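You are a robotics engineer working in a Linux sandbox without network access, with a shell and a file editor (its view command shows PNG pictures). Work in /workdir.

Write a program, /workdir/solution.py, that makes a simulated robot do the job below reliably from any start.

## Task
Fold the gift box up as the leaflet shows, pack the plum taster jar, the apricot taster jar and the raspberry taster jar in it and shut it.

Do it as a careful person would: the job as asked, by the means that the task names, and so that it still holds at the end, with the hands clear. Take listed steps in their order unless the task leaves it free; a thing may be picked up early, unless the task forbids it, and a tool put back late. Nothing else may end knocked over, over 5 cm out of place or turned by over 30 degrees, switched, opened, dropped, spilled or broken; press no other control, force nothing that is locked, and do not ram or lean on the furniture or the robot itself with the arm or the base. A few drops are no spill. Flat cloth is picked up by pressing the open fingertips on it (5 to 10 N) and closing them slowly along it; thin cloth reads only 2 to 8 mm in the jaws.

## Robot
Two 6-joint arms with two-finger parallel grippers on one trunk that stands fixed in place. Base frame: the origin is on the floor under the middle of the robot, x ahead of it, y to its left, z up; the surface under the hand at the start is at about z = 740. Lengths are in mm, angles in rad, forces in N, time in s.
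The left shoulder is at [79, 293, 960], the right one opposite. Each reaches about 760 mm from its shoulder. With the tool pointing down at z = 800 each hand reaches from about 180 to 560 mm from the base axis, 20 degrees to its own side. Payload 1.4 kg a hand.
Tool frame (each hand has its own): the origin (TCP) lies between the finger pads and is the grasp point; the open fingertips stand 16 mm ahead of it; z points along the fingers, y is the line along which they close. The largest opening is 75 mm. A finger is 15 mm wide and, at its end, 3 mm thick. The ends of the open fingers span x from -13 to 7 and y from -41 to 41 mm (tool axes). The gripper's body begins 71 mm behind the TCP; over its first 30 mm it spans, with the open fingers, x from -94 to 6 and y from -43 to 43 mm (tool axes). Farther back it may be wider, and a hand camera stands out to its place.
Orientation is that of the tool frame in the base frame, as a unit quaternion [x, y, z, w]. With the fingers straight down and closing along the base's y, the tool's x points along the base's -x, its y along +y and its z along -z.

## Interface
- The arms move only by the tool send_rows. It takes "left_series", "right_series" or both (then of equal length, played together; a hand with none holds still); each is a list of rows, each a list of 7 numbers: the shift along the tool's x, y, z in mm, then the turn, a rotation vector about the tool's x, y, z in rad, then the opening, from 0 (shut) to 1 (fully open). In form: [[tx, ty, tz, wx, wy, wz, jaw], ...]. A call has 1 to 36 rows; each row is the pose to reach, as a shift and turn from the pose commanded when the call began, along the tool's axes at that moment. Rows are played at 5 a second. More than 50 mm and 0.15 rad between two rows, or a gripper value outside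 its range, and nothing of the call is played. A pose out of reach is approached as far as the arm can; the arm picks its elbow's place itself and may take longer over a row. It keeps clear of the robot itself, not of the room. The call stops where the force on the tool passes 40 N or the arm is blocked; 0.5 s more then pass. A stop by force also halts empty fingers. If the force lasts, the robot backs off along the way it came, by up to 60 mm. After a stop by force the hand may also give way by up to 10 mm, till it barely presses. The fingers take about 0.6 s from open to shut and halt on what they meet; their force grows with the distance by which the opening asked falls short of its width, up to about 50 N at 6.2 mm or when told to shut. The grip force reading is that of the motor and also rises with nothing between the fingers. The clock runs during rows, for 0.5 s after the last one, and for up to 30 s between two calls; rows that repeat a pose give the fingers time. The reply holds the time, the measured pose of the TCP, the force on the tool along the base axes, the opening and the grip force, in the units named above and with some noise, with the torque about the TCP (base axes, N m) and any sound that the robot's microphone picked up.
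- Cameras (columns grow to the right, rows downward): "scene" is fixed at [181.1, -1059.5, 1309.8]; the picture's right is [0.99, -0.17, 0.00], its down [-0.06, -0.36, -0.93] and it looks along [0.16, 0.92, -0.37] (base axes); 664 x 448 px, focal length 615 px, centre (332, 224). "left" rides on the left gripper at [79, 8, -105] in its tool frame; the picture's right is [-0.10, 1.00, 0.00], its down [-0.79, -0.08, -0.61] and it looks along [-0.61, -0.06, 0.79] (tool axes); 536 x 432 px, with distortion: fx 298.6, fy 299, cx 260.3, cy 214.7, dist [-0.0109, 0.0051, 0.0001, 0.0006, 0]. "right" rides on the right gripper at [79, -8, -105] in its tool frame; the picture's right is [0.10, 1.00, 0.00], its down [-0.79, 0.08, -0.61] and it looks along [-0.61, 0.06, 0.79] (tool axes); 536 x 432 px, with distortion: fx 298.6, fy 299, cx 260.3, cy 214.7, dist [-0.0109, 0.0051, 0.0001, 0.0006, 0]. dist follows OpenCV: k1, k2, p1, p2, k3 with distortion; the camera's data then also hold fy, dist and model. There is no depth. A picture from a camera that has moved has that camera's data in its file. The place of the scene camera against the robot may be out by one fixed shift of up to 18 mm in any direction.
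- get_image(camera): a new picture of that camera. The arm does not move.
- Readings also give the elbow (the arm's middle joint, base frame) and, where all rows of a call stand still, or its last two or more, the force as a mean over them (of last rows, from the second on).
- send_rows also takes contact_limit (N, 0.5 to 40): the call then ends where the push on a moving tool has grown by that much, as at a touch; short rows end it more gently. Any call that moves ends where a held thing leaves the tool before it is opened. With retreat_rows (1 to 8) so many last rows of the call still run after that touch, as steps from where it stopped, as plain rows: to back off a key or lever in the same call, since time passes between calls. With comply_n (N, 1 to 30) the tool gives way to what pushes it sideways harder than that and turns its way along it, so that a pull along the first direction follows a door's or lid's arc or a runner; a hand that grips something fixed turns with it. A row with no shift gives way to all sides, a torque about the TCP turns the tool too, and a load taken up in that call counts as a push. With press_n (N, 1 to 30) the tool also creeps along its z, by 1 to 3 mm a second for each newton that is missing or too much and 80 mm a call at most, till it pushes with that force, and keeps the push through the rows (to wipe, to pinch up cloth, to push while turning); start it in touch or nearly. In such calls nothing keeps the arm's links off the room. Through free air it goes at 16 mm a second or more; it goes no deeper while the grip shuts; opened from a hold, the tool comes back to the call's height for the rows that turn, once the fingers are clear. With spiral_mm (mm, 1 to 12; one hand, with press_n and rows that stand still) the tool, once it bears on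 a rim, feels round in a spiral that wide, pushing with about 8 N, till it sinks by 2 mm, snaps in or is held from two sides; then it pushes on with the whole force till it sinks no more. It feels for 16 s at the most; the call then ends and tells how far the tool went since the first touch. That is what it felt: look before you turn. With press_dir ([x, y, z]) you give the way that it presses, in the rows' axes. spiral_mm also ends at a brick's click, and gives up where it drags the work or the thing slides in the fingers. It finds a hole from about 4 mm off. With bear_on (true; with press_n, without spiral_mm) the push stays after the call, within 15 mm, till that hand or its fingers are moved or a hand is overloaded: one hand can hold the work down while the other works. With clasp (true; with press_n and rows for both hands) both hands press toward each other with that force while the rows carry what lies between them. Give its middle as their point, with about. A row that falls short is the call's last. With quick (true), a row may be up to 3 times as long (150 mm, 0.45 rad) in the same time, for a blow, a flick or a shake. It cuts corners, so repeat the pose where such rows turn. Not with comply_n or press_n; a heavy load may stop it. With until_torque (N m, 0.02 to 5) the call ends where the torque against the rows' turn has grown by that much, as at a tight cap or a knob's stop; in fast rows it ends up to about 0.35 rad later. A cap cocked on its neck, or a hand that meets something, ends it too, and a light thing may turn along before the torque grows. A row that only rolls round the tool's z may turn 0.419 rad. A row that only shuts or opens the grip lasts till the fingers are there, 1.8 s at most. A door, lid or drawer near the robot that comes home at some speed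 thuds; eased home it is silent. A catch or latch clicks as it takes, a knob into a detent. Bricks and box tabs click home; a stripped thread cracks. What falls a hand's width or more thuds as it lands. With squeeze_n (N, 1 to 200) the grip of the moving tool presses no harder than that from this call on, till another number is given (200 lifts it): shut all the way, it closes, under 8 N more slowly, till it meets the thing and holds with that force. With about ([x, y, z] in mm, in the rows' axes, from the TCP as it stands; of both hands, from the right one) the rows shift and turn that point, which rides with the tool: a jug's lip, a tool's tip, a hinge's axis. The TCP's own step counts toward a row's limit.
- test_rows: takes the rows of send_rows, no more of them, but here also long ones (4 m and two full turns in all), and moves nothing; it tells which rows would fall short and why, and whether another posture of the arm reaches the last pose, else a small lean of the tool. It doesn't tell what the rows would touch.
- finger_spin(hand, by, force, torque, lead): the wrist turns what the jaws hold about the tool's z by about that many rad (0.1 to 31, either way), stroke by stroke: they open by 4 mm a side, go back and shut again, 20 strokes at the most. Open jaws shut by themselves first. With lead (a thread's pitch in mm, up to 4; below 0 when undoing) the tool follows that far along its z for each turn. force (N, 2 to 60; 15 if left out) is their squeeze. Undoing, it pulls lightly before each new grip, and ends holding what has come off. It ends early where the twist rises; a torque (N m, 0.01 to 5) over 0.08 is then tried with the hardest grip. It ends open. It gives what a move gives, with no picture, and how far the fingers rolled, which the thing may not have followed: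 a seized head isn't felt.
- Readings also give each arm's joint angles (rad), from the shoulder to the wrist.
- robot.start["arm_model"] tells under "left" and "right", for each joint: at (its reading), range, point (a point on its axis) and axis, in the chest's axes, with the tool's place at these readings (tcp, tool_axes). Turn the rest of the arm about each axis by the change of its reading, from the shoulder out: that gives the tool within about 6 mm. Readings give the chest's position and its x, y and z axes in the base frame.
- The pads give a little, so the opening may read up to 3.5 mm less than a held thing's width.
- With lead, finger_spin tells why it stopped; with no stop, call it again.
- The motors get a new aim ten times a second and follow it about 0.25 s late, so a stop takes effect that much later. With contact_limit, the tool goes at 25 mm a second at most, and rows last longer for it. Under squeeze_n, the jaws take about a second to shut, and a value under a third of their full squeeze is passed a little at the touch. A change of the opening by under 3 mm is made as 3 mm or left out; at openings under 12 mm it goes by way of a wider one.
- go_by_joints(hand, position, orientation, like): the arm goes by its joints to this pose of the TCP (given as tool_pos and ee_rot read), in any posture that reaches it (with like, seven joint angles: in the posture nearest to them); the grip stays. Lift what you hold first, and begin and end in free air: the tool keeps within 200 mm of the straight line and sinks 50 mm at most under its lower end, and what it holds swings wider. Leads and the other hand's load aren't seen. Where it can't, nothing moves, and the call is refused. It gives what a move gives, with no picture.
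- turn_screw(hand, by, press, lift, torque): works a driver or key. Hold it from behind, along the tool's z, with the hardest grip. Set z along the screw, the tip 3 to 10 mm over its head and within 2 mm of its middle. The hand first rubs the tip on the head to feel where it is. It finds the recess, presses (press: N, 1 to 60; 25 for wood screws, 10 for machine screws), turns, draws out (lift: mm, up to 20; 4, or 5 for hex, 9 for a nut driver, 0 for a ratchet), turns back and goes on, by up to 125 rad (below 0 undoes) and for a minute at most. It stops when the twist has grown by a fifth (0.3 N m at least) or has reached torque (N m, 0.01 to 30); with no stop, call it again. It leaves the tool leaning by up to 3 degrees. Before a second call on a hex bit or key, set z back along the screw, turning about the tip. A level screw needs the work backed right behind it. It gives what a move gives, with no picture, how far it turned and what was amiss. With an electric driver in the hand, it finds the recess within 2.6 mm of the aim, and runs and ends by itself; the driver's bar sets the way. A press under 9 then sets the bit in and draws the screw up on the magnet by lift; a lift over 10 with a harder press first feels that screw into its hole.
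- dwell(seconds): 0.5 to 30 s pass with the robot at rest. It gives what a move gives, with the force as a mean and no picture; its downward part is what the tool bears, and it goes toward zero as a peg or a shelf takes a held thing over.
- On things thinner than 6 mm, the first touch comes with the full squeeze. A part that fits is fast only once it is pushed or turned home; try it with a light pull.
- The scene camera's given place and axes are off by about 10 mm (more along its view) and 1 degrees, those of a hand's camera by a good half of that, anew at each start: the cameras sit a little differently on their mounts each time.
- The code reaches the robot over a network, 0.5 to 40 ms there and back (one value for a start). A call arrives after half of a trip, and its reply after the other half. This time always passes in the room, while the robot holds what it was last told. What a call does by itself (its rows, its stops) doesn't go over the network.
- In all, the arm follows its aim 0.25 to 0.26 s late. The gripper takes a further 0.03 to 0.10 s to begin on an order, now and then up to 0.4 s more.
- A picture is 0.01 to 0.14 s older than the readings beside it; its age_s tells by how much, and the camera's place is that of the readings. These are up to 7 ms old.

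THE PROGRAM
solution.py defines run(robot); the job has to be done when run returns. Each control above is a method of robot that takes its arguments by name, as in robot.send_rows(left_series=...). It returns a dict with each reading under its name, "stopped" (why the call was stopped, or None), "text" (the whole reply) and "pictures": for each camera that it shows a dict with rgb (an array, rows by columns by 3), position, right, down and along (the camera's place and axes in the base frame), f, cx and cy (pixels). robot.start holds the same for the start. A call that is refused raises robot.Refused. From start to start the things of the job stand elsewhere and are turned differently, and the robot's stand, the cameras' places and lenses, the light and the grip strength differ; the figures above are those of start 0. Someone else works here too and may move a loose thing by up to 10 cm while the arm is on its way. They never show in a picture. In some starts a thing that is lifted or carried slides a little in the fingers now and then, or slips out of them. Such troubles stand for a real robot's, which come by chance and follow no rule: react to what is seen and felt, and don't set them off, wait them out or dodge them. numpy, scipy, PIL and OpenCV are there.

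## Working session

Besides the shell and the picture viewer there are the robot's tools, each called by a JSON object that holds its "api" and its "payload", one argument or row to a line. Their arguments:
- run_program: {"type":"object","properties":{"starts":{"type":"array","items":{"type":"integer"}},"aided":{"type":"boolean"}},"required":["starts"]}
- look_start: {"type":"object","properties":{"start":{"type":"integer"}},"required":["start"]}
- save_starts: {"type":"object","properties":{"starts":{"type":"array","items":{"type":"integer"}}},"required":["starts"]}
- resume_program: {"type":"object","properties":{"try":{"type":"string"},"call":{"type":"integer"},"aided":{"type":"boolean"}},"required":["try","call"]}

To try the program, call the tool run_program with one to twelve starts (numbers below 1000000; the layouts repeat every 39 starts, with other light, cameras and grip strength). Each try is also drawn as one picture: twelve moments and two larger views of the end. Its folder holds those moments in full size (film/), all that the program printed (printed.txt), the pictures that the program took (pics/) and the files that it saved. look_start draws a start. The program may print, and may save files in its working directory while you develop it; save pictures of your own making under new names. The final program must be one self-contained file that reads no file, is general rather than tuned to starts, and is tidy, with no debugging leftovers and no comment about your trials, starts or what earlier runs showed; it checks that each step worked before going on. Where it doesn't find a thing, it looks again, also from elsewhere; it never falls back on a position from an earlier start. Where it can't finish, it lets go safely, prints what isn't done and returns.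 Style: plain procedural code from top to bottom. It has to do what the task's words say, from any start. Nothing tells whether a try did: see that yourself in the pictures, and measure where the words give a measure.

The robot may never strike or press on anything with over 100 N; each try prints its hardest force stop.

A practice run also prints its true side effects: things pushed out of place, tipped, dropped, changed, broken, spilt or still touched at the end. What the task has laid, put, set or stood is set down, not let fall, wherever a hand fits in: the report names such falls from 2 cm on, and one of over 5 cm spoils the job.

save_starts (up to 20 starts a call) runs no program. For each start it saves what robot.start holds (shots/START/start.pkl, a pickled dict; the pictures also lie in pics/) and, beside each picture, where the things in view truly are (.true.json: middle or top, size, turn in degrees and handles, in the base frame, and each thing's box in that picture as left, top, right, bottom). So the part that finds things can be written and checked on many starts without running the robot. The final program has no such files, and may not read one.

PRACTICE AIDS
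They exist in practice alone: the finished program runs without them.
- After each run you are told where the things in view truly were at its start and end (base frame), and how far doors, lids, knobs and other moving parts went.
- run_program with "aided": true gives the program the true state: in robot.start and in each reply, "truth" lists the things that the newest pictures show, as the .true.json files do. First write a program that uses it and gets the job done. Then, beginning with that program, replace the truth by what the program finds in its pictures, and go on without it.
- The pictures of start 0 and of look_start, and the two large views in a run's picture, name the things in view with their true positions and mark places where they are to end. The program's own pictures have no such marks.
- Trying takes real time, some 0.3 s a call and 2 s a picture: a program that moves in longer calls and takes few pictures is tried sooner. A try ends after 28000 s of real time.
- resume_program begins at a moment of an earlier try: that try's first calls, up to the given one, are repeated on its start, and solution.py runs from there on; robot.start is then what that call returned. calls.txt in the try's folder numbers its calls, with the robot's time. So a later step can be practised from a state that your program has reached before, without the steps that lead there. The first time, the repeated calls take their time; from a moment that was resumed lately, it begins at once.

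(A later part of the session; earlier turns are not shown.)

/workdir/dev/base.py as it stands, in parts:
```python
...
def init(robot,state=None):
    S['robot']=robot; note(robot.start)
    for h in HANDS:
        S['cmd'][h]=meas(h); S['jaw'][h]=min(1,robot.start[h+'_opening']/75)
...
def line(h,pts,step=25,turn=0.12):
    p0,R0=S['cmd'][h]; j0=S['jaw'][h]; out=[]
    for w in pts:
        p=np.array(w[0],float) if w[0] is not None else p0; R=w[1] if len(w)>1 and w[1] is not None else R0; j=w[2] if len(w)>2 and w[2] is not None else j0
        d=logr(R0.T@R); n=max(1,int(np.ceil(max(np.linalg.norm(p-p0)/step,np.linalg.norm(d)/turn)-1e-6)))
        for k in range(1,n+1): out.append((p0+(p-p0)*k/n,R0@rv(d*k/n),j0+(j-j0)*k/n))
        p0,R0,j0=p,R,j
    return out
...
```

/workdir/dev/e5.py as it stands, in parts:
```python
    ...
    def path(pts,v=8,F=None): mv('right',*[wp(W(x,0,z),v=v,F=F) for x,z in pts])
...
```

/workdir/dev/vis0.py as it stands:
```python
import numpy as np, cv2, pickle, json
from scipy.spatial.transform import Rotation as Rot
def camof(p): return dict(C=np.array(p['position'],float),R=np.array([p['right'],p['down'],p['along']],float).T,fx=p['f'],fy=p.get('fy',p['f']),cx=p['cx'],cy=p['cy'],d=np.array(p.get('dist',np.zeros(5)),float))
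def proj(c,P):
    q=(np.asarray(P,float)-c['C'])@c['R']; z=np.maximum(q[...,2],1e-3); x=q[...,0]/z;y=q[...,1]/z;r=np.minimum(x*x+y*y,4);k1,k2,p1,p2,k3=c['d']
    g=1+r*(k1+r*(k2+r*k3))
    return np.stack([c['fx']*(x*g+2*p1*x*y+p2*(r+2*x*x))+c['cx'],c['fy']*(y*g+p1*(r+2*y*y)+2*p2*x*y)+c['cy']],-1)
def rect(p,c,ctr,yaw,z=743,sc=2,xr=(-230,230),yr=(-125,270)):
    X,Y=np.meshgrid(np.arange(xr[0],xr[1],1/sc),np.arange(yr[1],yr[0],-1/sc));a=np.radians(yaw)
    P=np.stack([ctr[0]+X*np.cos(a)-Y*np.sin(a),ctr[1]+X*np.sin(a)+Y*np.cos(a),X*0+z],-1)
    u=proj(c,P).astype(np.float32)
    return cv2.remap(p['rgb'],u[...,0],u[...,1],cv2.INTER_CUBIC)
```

```bash
cd /workdir
python3 - <<'E'
import json,numpy as np
from collections import defaultdict
from scipy.optimize import least_squares
np.set_printoptions(precision=2,suppress=True)
obs=[];init={}
for s in range(39):
    T={}
    for c in ['scene','left','right']:
        for t in json.load(open(f'shots/{s}/pics/000_{c}.true.json'))['things']: T[t['name']]=t
    b=T['gift box'];init[s]=[*b['centre'][:2],np.radians(b['yaw'])]
    obs.append((s,'base',1,b['centre']))
    for n,t in T.items():
        if 'pivot' in t and abs(t['now'])<1:
            sg=-1 if 'left' in n else 1; k=n.replace('gift box ','').replace('left ','').replace('right ','')
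            obs.append((s,k+' c',sg,t['centre']));obs.append((s,k+' p',sg,t['pivot']))
            for h in t.get('handles',[]): obs.append((s,k+' h',sg,h))
keys=sorted({o[1] for o in obs})
P={s:np.array(v,float) for s,v in init.items()}
for it in range(20):
    M=defaultdict(list)
    for s,k,sg,p in obs:
        a=P[s][2];d=np.array(p[:2])-P[s][:2];M[k].append([sg*(d[0]*np.cos(a)+d[1]*np.sin(a)),-d[0]*np.sin(a)+d[1]*np.cos(a),p[2]])
    M={k:np.mean(v,0) for k,v in M.items()};M['base'][:2]=0
    for s in P:
        A=np.array([M[k][:2]*[sg,1] for s2,k,sg,p in obs if s2==s]);B=np.array([p[:2] for s2,k,sg,p in obs if s2==s],float)
        a=A-A.mean(0);b=B-B.mean(0);th=np.arctan2((a[:,0]*b[:,1]-a[:,1]*b[:,0]).sum(),(a*b).sum());R=np.array([[np.cos(th),-np.sin(th)],[np.sin(th),np.cos(th)]])
        P[s]=np.r_[B.mean(0)-R@A.mean(0),th]
for k in keys: print(k,M[k])
json.dump({s:list(v) for s,v in P.items()},open('dev/truepose.json','w'));print(P[0],np.degrees(P[0][2]))
E
pip list 2>/dev/null | head -20
```

```text
back ear c [118.53  80.1  741.04]
back ear h [136.91  76.27 741.04]
back ear p [ 94.91  82.28 741.04]
back wall c [  0.18  81.63 741.03]
back wall p [  0.    54.03 741.03]
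base [  0.     0.   741.03]
front ear c [118.51 -80.17 741.  ]
front ear h [136.88 -76.3  741.  ]
front ear p [ 94.89 -82.25 741.  ]
front wall c [ -0.1  -81.21 741.  ]
front wall p [  0.05 -53.98 741.  ]
inner wall c [187.21  -0.   741.02]
inner wall h [206.43   0.   741.02]
inner wall p [160.08   0.04 741.02]
lid c [  0.17 161.53 741.05]
lid p [  0.06 109.04 741.05]
lid wing c [107.05 162.3  741.05]
lid wing h [124.94 173.6  741.05]
lid wing p [ 87.06 159.81 741.05]
outer wall c [125.99   0.01 741.02]
outer wall p [ 98.34   0.04 741.02]
tuck flap c [ -0.03 237.88 741.06]
tuck flap h [  0.05 253.68 741.06]
tuck flap p [  0.05 213.68 741.06]
wall top c [156.84   0.04 741.03]
wall top p [153.32  -0.01 741.03]
[316.28 -23.53  -1.68] -96.1918961449358
```

```bash
cd /workdir; cat > dev/o1.py <<'E'
import sys; sys.path.insert(0,'/workdir/dev')
from vis0 import *
from scipy.optimize import least_squares
from scipy.ndimage import map_coordinates
V=pickle.load(open('runs/005_start0/views.pkl','rb'))
TP=json.load(open('dev/truepose.json'))['0']
a=TP[2];Rb=np.array([[np.cos(a),-np.sin(a),0],[np.sin(a),np.cos(a),0],[0,0,1]]);pb=np.array([*TP[:2],740])
# crease lines (dark valleys) of known position
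lines=[((-90,54),(90,54)),((-90,-54),(90,-54)),((-80,109),(80,109)),((-75,213.7),(75,213.7))]
for s in (1,-1): lines+=[((s*94.9,60),(s*94.9,104)),((s*94.9,-60),(s*94.9,-104)),((s*87.06,118),(s*87.06,200)),((s*156.7,-45),(s*156.7,45)),((s*98.34,-14),(s*98.34,14))]
acc=[];cams=[]
for r,p in V:
    c=camof(p);c['C']=Rb.T@(c['C']-pb);c['R']=Rb.T@c['R']
    g=np.log(p['rgb'].astype(np.float32)[...,0]+5);card=(p['rgb'][...,0].astype(int)-p['rgb'][...,1]>8)
    def upd(c,x): return dict(c,C=c['C']+x[:3],R=Rot.from_rotvec(x[3:]/200).as_matrix()@c['R'])
    for rng in [13,8,4,3]:
        P=[];N=[];U=[]
        for A,B in lines:
            A=np.array(A,float);B=np.array(B,float);L=np.linalg.norm(B-A);d=(B-A)/L;n=np.array([-d[1],d[0]]);k=max(1,int(L/22))
            for i in range(k):
                m=A+(B-A)*(i+.5)/k;o=np.arange(-rng-4,rng+4.01,.25);w=np.arange(-10,10.1,.5)
                Q=m+o[:,None,None]*n+w[None,:,None]*d;u=proj(c,np.concatenate([Q,np.full(Q.shape[:2]+(1,),3.)],-1))
                if u[...,0].min()<1 or u[...,1].min()<1 or u[...,0].max()>534 or u[...,1].max()>430: continue
                ok=map_coordinates(card.astype(float),[u[...,1],u[...,0]],order=1).mean(1)>.97
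                pr=map_coordinates(g,[u[...,1],u[...,0]],order=1).mean(1);pr=np.convolve(pr,np.ones(7)/7,'same')
                sc=(pr[:-32]+pr[32:])/2-pr[16:-16];sc[~(ok[:-32]&ok[32:]&ok[16:-16])]=0;j=sc.argmax()
                if sc[j]<.04: continue
                U.append(proj(c,np.r_[m+o[j+16]*n,3]));P.append(m);N.append(n)
        P=np.array(P);N=np.array(N);U=np.array(U)
        xy=cv2.undistortPoints(U[:,None],np.array([[c['fx'],0,c['cx']],[0,c['fy'],c['cy']],[0,0,1]]),c['d'])[:,0];ray=np.c_[xy,np.ones(len(xy))]
        def f(x):
            k=upd(c,x);d=ray@k['R'].T;Q=k['C']+d*((3-k['C'][2])/d[:,2])[:,None];return np.r_[((Q[:,:2]-P)*N).sum(1),x*.02]
        s=least_squares(f,np.zeros(6),loss='cauchy',f_scale=rng/6);c=upd(c,s.x)
    c0=camof(p);print(len(P),np.median(abs(s.fun)).round(2),(Rb@c['C']+pb-c0['C']).round(1),np.degrees(Rot.from_matrix(Rb@c['R']@c0['R'].T).as_rotvec()).round(2))
    cams.append(c);acc.append(rect(p,c,(0,0),0,z=3,sc=4,xr=(-230,230),yr=(-125,275)))
pickle.dump(cams,open('dev/cams0.pkl','wb'))
A=np.array(acc,float);A=np.concatenate([A,A[:,:,::-1]]);ok=(A[...,0]>A[...,1]+8)|(A[...,1]>A[...,0]+8)
M=(A*ok[...,None]).sum(0)/np.maximum(ok.sum(0),1)[...,None];M=M[:,900:].astype(np.uint8)[:,:,::-1].copy()
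for x in range(0,230,10): cv2.line(M,(20+x*4,0),(20+x*4,1600),(255,255,255) if x%50==0 else (140,140,140),1)
for y in range(-120,275,10): cv2.line(M,(0,(275-y)*4),(940,(275-y)*4),(255,255,255) if y%50==0 else (140,140,140),1)
cv2.imwrite('t.png',M)
E
python3 dev/o1.py
```

```text
43 0.32 [ -1.   -4.6 -10.9] [-0.63 -0.92  0.59]
30 0.05 [ 5.2  1.8 -3.2] [-1.3   0.63 -0.51]
32 0.28 [  0.9 -12.6  -9.3] [ 1.83 -0.99  0.1 ]
24 0.05 [ 5.2  0.8 -4.1] [-0.98  0.48 -0.11]
31 0.12 [ 0.2 -3.3 -5.7] [-0.39  0.46 -0.23]
37 0.14 [ 2.8  1.4 -1.8] [-1.13  0.6  -0.05]
21 0.09 [ 5.5 -1.2 -8.8] [ 0.42  1.01 -0.62]
```

View /workdir/t.png

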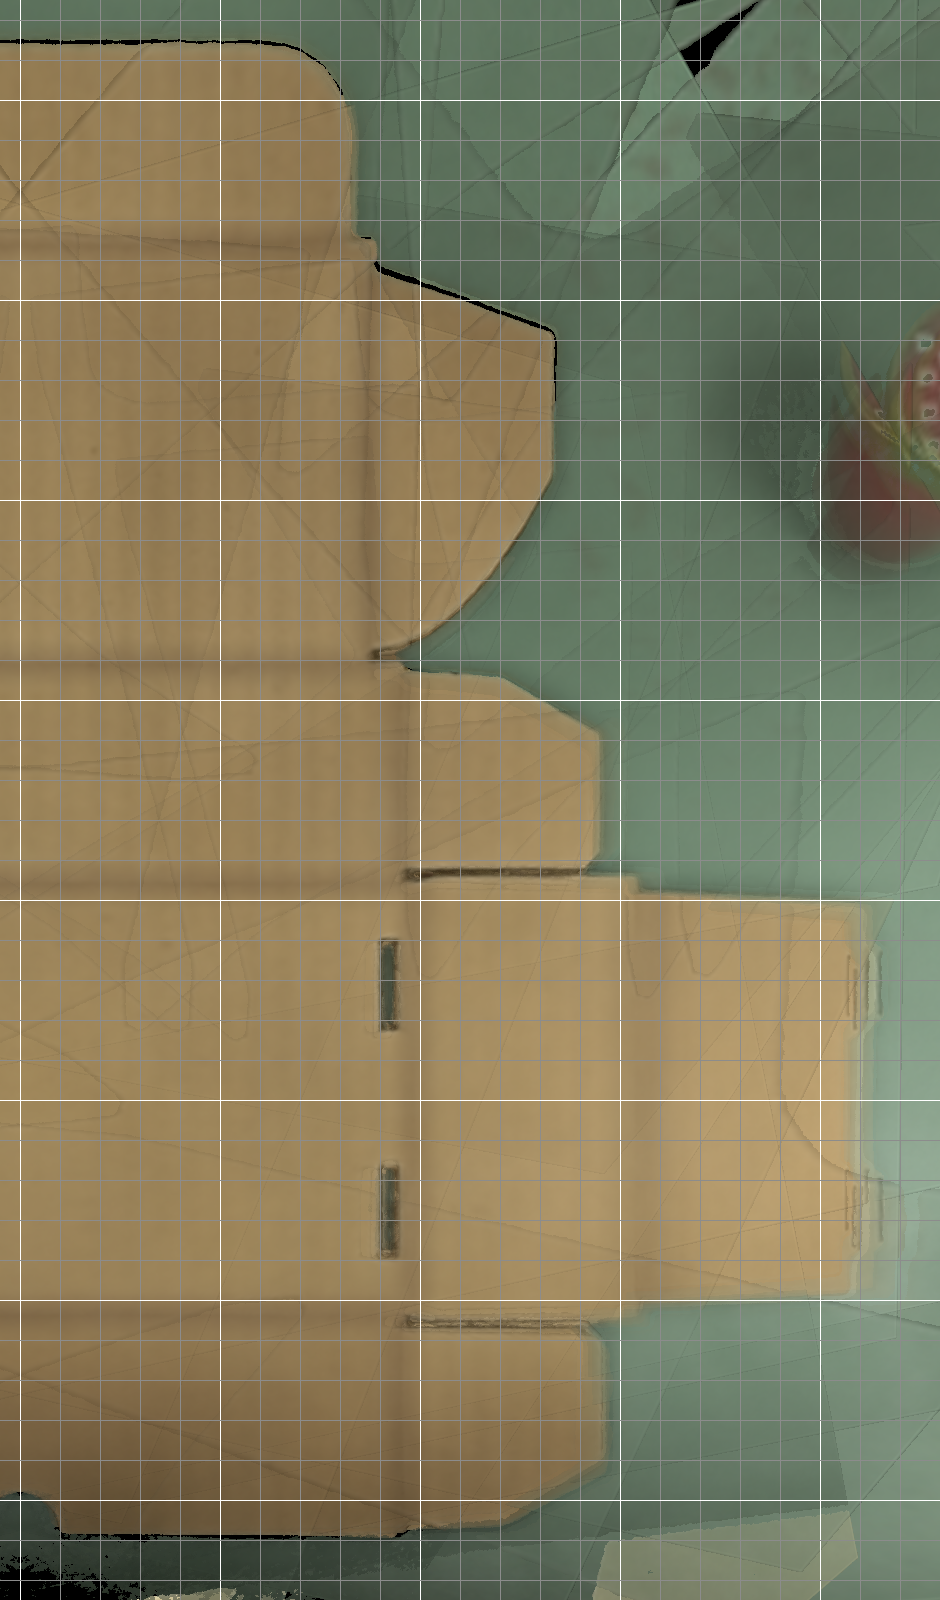

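```bash
cd /workdir && ls && cat dev/base.py dev/arm.py dev/ctl.py
```

```text
__pycache__
dev
m0.png
m12.png
m24.png
m36.png
mk
pics
runs
shots
solution.py
start0
summ.py
t.png
import numpy as np, cv2, json, pickle, time
from scipy.spatial.transform import Rotation as Rot, Slerp
np.set_printoptions(precision=1,suppress=True,linewidth=200)
DOWN=np.diag([-1.,1,-1])
HANDS=('left','right')
def rx(a): return Rot.from_euler('x',a,degrees=True).as_matrix()
def ry(a): return Rot.from_euler('y',a,degrees=True).as_matrix()
def rz(a): return Rot.from_euler('z',a,degrees=True).as_matrix()
def rv(v): return Rot.from_rotvec(v).as_matrix()
def logr(R): return Rot.from_matrix(R).as_rotvec()
def ori(yaw=0,pitch=0,roll=0): return rz(yaw)@ry(-pitch)@rx(roll)@DOWN
S={'cmd':{}, 'jaw':{}, 'last':None,'T':{}}
def note(r):
    if 'left_tool_pos' in r: S['last']=r
    for t in r.get('truth',[]) or []: S['T'][t['name']]=t
    S['live']=[t['name'] for t in r.get('truth',[]) or []]
    return r
def meas(h):
    r=S['last']; return np.array(r[h+'_tool_pos'],float), Rot.from_quat(r[h+'_ee_rot']).as_matrix()
def init(robot,state=None):
    S['robot']=robot; note(robot.start)
    for h in HANDS:
        S['cmd'][h]=meas(h); S['jaw'][h]=min(1,robot.start[h+'_opening']/75)
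def joints(h,p,R):
    r=note(S['robot'].go_by_joints(hand=h,position=[float(x) for x in p],orientation=[float(x) for x in Rot.from_matrix(R).as_quat()]))
    S['cmd'][h]=(np.array(p,float),R); return r
def play(paths,**kw):
    n=max(len(v) for v in paths.values()); r=None
    paths={h:list(v)+[v[-1]]*(n-len(v)) for h,v in paths.items()}
    for i in range(0,n,36):
        a={}
        for h,v in paths.items():
            p0,R0=S['cmd'][h]
            a[h+'_series']=[[*map(float,R0.T@(p-p0)),*map(float,logr(R0.T@R)),float(j)] for p,R,j in v[i:i+36]]
        r=note(S['robot'].send_rows(**a,**kw))
        for h,v in paths.items():
            p,R,j=v[i:i+36][-1]; S['cmd'][h]=(p,R); S['jaw'][h]=j
        S.setdefault('log',[]).append(({h:S['cmd'][h] for h in HANDS},{k:v for k,v in r.items() if k!='pictures'}))
        if r['stopped']:
            print('STOP',r['stopped'][:90])
            for h in paths: S['cmd'][h]=meas(h)
            break
    return r
def line(h,pts,step=25,turn=0.12):
    p0,R0=S['cmd'][h]; j0=S['jaw'][h]; out=[]
    for w in pts:
        p=np.array(w[0],float) if w[0] is not None else p0; R=w[1] if len(w)>1 and w[1] is not None else R0; j=w[2] if len(w)>2 and w[2] is not None else j0
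        d=logr(R0.T@R); n=max(1,int(np.ceil(max(np.linalg.norm(p-p0)/step,np.linalg.norm(d)/turn)-1e-6)))
        for k in range(1,n+1): out.append((p0+(p-p0)*k/n,R0@rv(d*k/n),j0+(j-j0)*k/n))
        p0,R0,j0=p,R,j
    return out
def go(h,p=None,R=None,j=None,step=25,**kw): return play({h:line(h,[(p,R,j)],step)},**kw)
def pic(c):
    r=note(S['robot'].get_image(camera=c)); return r['pictures'][c]
def show(h,tag=''):
    p,R=meas(h);c,Rc=S['cmd'][h];r=S['last']
    print(tag,h,'p',p,'err',p-c,'rot',np.degrees(logr(R@Rc.T)),'F',r[h+'_wrist_force'],'op',r[h+'_opening'])
def angles(tag=''):
    T=S['T'];b=T['gift box']
    print(tag,b['centre'],b['yaw'],b['tilt'],' '.join(short(n)+('=' if n in S['live'] else '?')+str(t['now']) for n,t in T.items() if 'now' in t and (abs(t['now'])>=1 or short(n) in S.get('watch',()))))
def short(n): return ''.join(w[0] for w in n.split()[2:])
def boxframe():
    b=S['T']['gift box']; S['B']=(np.array([b['centre'][0],b['centre'][1],740.]),rz(b['yaw'])); return S['B']
def W(x,y,z): return S['B'][0]+S['B'][1]@np.array([x,y,z],float)
def Bx(p): return S['B'][1].T@(np.array(p)-S['B'][0])
def WR(yaw=0,pitch=0,roll=0): return S['B'][1]@ori(90+yaw,pitch,roll)
def tip(P,R,t=(0,0,14.5)): return np.array(P)-R@np.array(t,float)
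def got(h,P,R=None,j=None,t=(0,0,14.5),**kw):
    R=S['cmd'][h][1] if R is None else R
    return go(h,tip(P,R,t),R,j,**kw)
def tipnow(h,t=(0,0,14.5)):
    p,R=meas(h); return Bx(p+R@np.array(t,float))
def st(h,tag='',t=(0,0,14.5)):
    angles(f"{tag} tip {tipnow(h,t)} F {S['B'][1].T@np.array(S['last'][h+'_wrist_force'])}")
SIDE={'left':1,'right':-1}
QMIN=np.array([-2.5,-1.53,0.035,-1.535,-1.535,-2.059]); QMAX=np.array([2.5,2.05,3.054,1.535,1.535,2.059])
def _rx(a): c,s=np.cos(a),np.sin(a); return np.array([[1,0,0],[0,c,-s],[0,s,c]])
def _ry(a): c,s=np.cos(a),np.sin(a); return np.array([[c,0,s],[0,1,0],[-s,0,c]])
def _rz(a): c,s=np.cos(a),np.sin(a); return np.array([[c,-s,0],[s,c,0],[0,0,1]])
def chain(h,q):
    R1=_rz(q[0]); p1=np.array([60.,300*SIDE[h],960]); p2=p1+R1@[20,0,0]
    R2=R1@_ry(q[1]); p3=p2+R2@[0,0,264]
    R3=R2@_ry(q[2]-np.pi/2); p4=p3+R3@[245,0,60]
    R4=R3@_ry(q[3]-np.pi/2); p5=p4+R4@[0,0,-74]
    R5=R4@_rx(q[4]); R6=R5@_rz(q[5])
    p=p5+R6@[-44,0,-166.3]
    return p,R6@DOWN,np.array([p1,p2,p3,p4,p5,p5]),np.array([R1[:,2],R1[:,1],R1[:,1],R1[:,1],R4[:,0],R5[:,2]])
def fk(h,q): return chain(h,q)[:2]
def jac(h,q,P=None):
    p,R,pts,ax=chain(h,q); P=p if P is None else P
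    return np.vstack([np.cross(ax,P-pts).T,ax.T])
def ik(h,p,R):
    w=p+R@[-44,0,-166.3]-[60,300*SIDE[h],960]
    q1=np.arctan2(w[1],w[0]); M=_rz(-q1)@R@DOWN
    b=-np.arcsin(np.clip(M[1,2],-1,1)); a=np.arctan2(M[0,2],M[2,2]); c=np.arctan2(M[1,0],M[1,1])
    u=np.hypot(w[0],w[1])-20+74*np.sin(a); v=w[2]+74*np.cos(a); L=np.hypot(245,60); d=np.hypot(u,v)
    k=(d*d-264**2-L*L)/(2*264*L)
    if abs(k)>1: return None
    e=np.arccos(k); q2=np.arctan2(u,v)-np.arctan2(L*np.sin(e),264+L*k); q3=e+np.arctan2(60,245)
    return np.array([q1,q2,q3,a+np.pi-q2-q3,b,c])
def margin(h,p,R):
    q=ik(h,p,R)
    if q is None: return -1
    return min((q-QMIN).min(),(QMAX-q).min(),q[2]-0.55)
def qread(h,r):
    a=r[h+'_joint angles'];s=SIDE[h]
    return np.array([-s*a[0],a[1],a[3],a[4],s*(a[5]-np.pi/2),s*a[6]])
KP=np.array([80,80,80,10,10,10.]); LAG=np.array([4,10,8,4,5,5])/1000
Z3=np.zeros(3)
def cinit(robot):
    init(robot); S['des']={}; S['lag']={}
    for h in HANDS: S['lag'][h]=np.zeros(6); settle(h)
def settle(h,t=(0,0,15)):
    p,R=meas(h); t=np.array(t,float); S['des'][h]=dict(P=p+R@t,R=R,j=S['jaw'][h],F=Z3,t=t)
def cjoints(h,P,R,t=(0,0,15)):
    t=np.array(t,float); joints(h,P-R@t,R); S['lag'][h]=np.zeros(6); S['des'][h]=dict(P=np.array(P,float),R=R,j=S['jaw'][h],F=Z3,t=t)
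def lerp(a,b,u):
    return dict(P=a['P']+(b['P']-a['P'])*u,R=a['R']@rv(logr(a['R'].T@b['R'])*u),j=a['j']+(b['j']-a['j'])*u,F=a['F']+(b['F']-a['F'])*u,t=b['t'])
def wp(P=None,R=None,j=None,F=None,t=None,v=20,n=1): return dict(P=P,R=R,j=j,F=F,t=t,v=v,n=n)
def expand(h,wps):
    a=dict(S['des'][h]); out=[]
    for w in wps:
        b={k:(a[k] if w[k] is None else (w[k] if k=='j' else np.array(w[k],float))) for k in 'PRjFt'}
        a['P']=a['P']+a['R']@(b['t']-a['t']); a['t']=b['t']
        if w['P'] is None: b['P']=a['P']
        n=int(np.ceil(max(w['n'],np.linalg.norm(b['P']-a['P'])/w['v'],np.linalg.norm(logr(a['R'].T@b['R']))/0.11,np.linalg.norm(b['F']-a['F'])/3)-1e-6))
        out+=[lerp(a,b,k/n) for k in range(1,n+1)]; a=dict(b)
    return out
def qdes(h,d):
    q=ik(h,d['P']-d['R']@d['t'],d['R'])
    if q is None: raise RuntimeError(f'unreachable {h} {d["P"]}')
    return q
def move(left=None,right=None,**kw):
    ds={h:expand(h,w if isinstance(w,list) else [w]) for h,w in (('left',left),('right',right)) if w is not None}
    paths={}
    for h,seq in ds.items():
        q0=qdes(h,S['des'][h]); lag=S['lag'][h]; rows=[]; pl,Rl=S['cmd'][h]
        for d in seq:
            q=qdes(h,d); lag=np.clip(lag+3*(q-q0),-LAG,LAG); q0=q
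            qc=q+lag+jac(h,q,d['P'])[:3].T@d['F']/1000/KP
            if (qc<QMIN).any() or (qc>QMAX).any(): print('LIMIT',h,qc)
            p,R=fk(h,qc); n=int(max(np.linalg.norm(p-pl)/48,np.linalg.norm(logr(Rl.T@R))/0.145))+1
            for k in range(1,n+1): rows.append((pl+(p-pl)*k/n,Rl@rv(logr(Rl.T@R)*k/n),d['j']))
            pl,Rl=p,R
        paths[h]=rows; S['lag'][h]=lag; S['des'][h]=seq[-1]
    r=play(paths,**kw)
    for k in r:
        if 'out of reach' in k: print('SHORT',k[:5],r[k][:100])
    if r['stopped']:
        for h in HANDS: S['cmd'][h]=meas(h); settle(h,S['des'][h]['t'])
    return r
def mv(h,*w,**kw): return move(**{h:list(w)},**kw)
def WF(x,y,z): return S['B'][1]@np.array([x,y,z],float)
def at(h):
    p,R=meas(h); return p+R@S['des'][h]['t']
def sh(h,tag=''):
    d=S['des'][h]; p,R=meas(h); Rb=S['B'][1]
    angles(f"{tag} tip {Bx(at(h))} err {Rb.T@(at(h)-d['P'])} rot {Rb.T@np.degrees(logr(R@d['R'].T))} F {Rb.T@np.array(S['last'][h+'_wrist_force'])}")
def fest(h):
    q=ik(h,*meas(h)); qc=ik(h,*S['cmd'][h]); J=jac(h,q,at(h))[:3].T/1000
    w=np.array([1,.7,.7,5,5,5.])
    return np.linalg.lstsq(J*w[:,None],KP*(qc-q-S['lag'][h])*w,rcond=None)[0]
def sh(h,tag=''):
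    d=S['des'][h]; p,R=meas(h); Rb=S['B'][1]
    angles(f"{tag} tip {Bx(at(h))} err {Rb.T@(at(h)-d['P'])} F {Rb.T@fest(h)}")
```

View /workdir/start0/pics/000_scene.png

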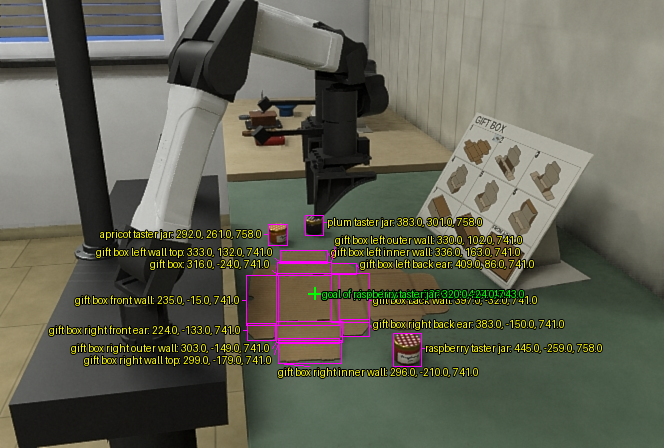

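```bash
cd /workdir && ls dev runs pics shots/0 shots/0/pics && python3 -c "
import json
for t in json.load(open('shots/0/pics/'+[f for f in __import__('os').listdir('shots/0/pics') if 'scene' in f and 'true' in f][0])): print(t)
" ; cat dev/vis0.py; cat mk; cat summ.py
```

```text
dev:
a1.py
arm.py
base.py
cams0.pkl
ctl.py
e1.py
e2.py
e3.py
e4.py
e5.py
e6.py
e7.py
e8.py
kin.py
lib0.py
o1.py
truepose.json
vis0.py

pics:

runs:
002_start1
004_start0
005_start0
006_start0
007_start10
008_start10
009_start30
010_start0
011_start10
012_start30
013_start30
014_start0
015_start0
016_start0

shots/0:
pics
start.pkl

shots/0/pics:
000_left.json
000_left.png
000_left.true.json
000_right.json
000_right.png
000_right.true.json
000_scene.json
000_scene.png
000_scene.true.json
time_s
things
import numpy as np, cv2, pickle, json
from scipy.spatial.transform import Rotation as Rot
def camof(p): return dict(C=np.array(p['position'],float),R=np.array([p['right'],p['down'],p['along']],float).T,fx=p['f'],fy=p.get('fy',p['f']),cx=p['cx'],cy=p['cy'],d=np.array(p.get('dist',np.zeros(5)),float))
def proj(c,P):
    q=(np.asarray(P,float)-c['C'])@c['R']; z=np.maximum(q[...,2],1e-3); x=q[...,0]/z;y=q[...,1]/z;r=np.minimum(x*x+y*y,4);k1,k2,p1,p2,k3=c['d']
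    g=1+r*(k1+r*(k2+r*k3))
    return np.stack([c['fx']*(x*g+2*p1*x*y+p2*(r+2*x*x))+c['cx'],c['fy']*(y*g+p1*(r+2*y*y)+2*p2*x*y)+c['cy']],-1)
def rect(p,c,ctr,yaw,z=743,sc=2,xr=(-230,230),yr=(-125,270)):
    X,Y=np.meshgrid(np.arange(xr[0],xr[1],1/sc),np.arange(yr[1],yr[0],-1/sc));a=np.radians(yaw)
    P=np.stack([ctr[0]+X*np.cos(a)-Y*np.sin(a),ctr[1]+X*np.sin(a)+Y*np.cos(a),X*0+z],-1)
    u=proj(c,P).astype(np.float32)
    return cv2.remap(p['rgb'],u[...,0],u[...,1],cv2.INTER_CUBIC)
#!/bin/bash
cd /workdir; cat dev/base.py $(for f in "$@"; do echo dev/$f.py; done) > solution.py; python3 -m py_compile solution.py
import json,pickle,numpy as np,cv2
ims=[]
for s in range(39):
    T={}
    for c in ['scene','left','right']:
        for t in json.load(open(f'shots/{s}/pics/000_{c}.true.json'))['things']: T[t['name']]=t
    d=pickle.load(open(f'shots/{s}/start.pkl','rb'))
    b=T['gift box']
    print(s,b['centre'],b['size'],b['yaw'],T.get('gift box inside',{}).get('size'),[ (n[:3],T[n]['centre'][:2],T[n]['size'][::2]) for n in T if 'jar' in n], d['left_tool_pos'],d['right_tool_pos'],d['chest position'], d['pictures']['scene']['position'].round(), [n for n in T if 'jar' not in n and 'gift box' not in n])
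    ims.append(cv2.resize(d['pictures']['scene']['rgb'][:,:,::-1],(498,336)))
    cv2.putText(ims[-1],str(s),(5,25),0,1,(0,255,255),2)
ims.append(ims[0]*0)
for k in range(0,40,12):
    g=ims[k:k+12]
    while len(g)<12:g.append(ims[0]*0)
    cv2.imwrite(f'm{k}.png',np.vstack([np.hstack(g[i:i+4]) for i in range(0,12,4)]))
```

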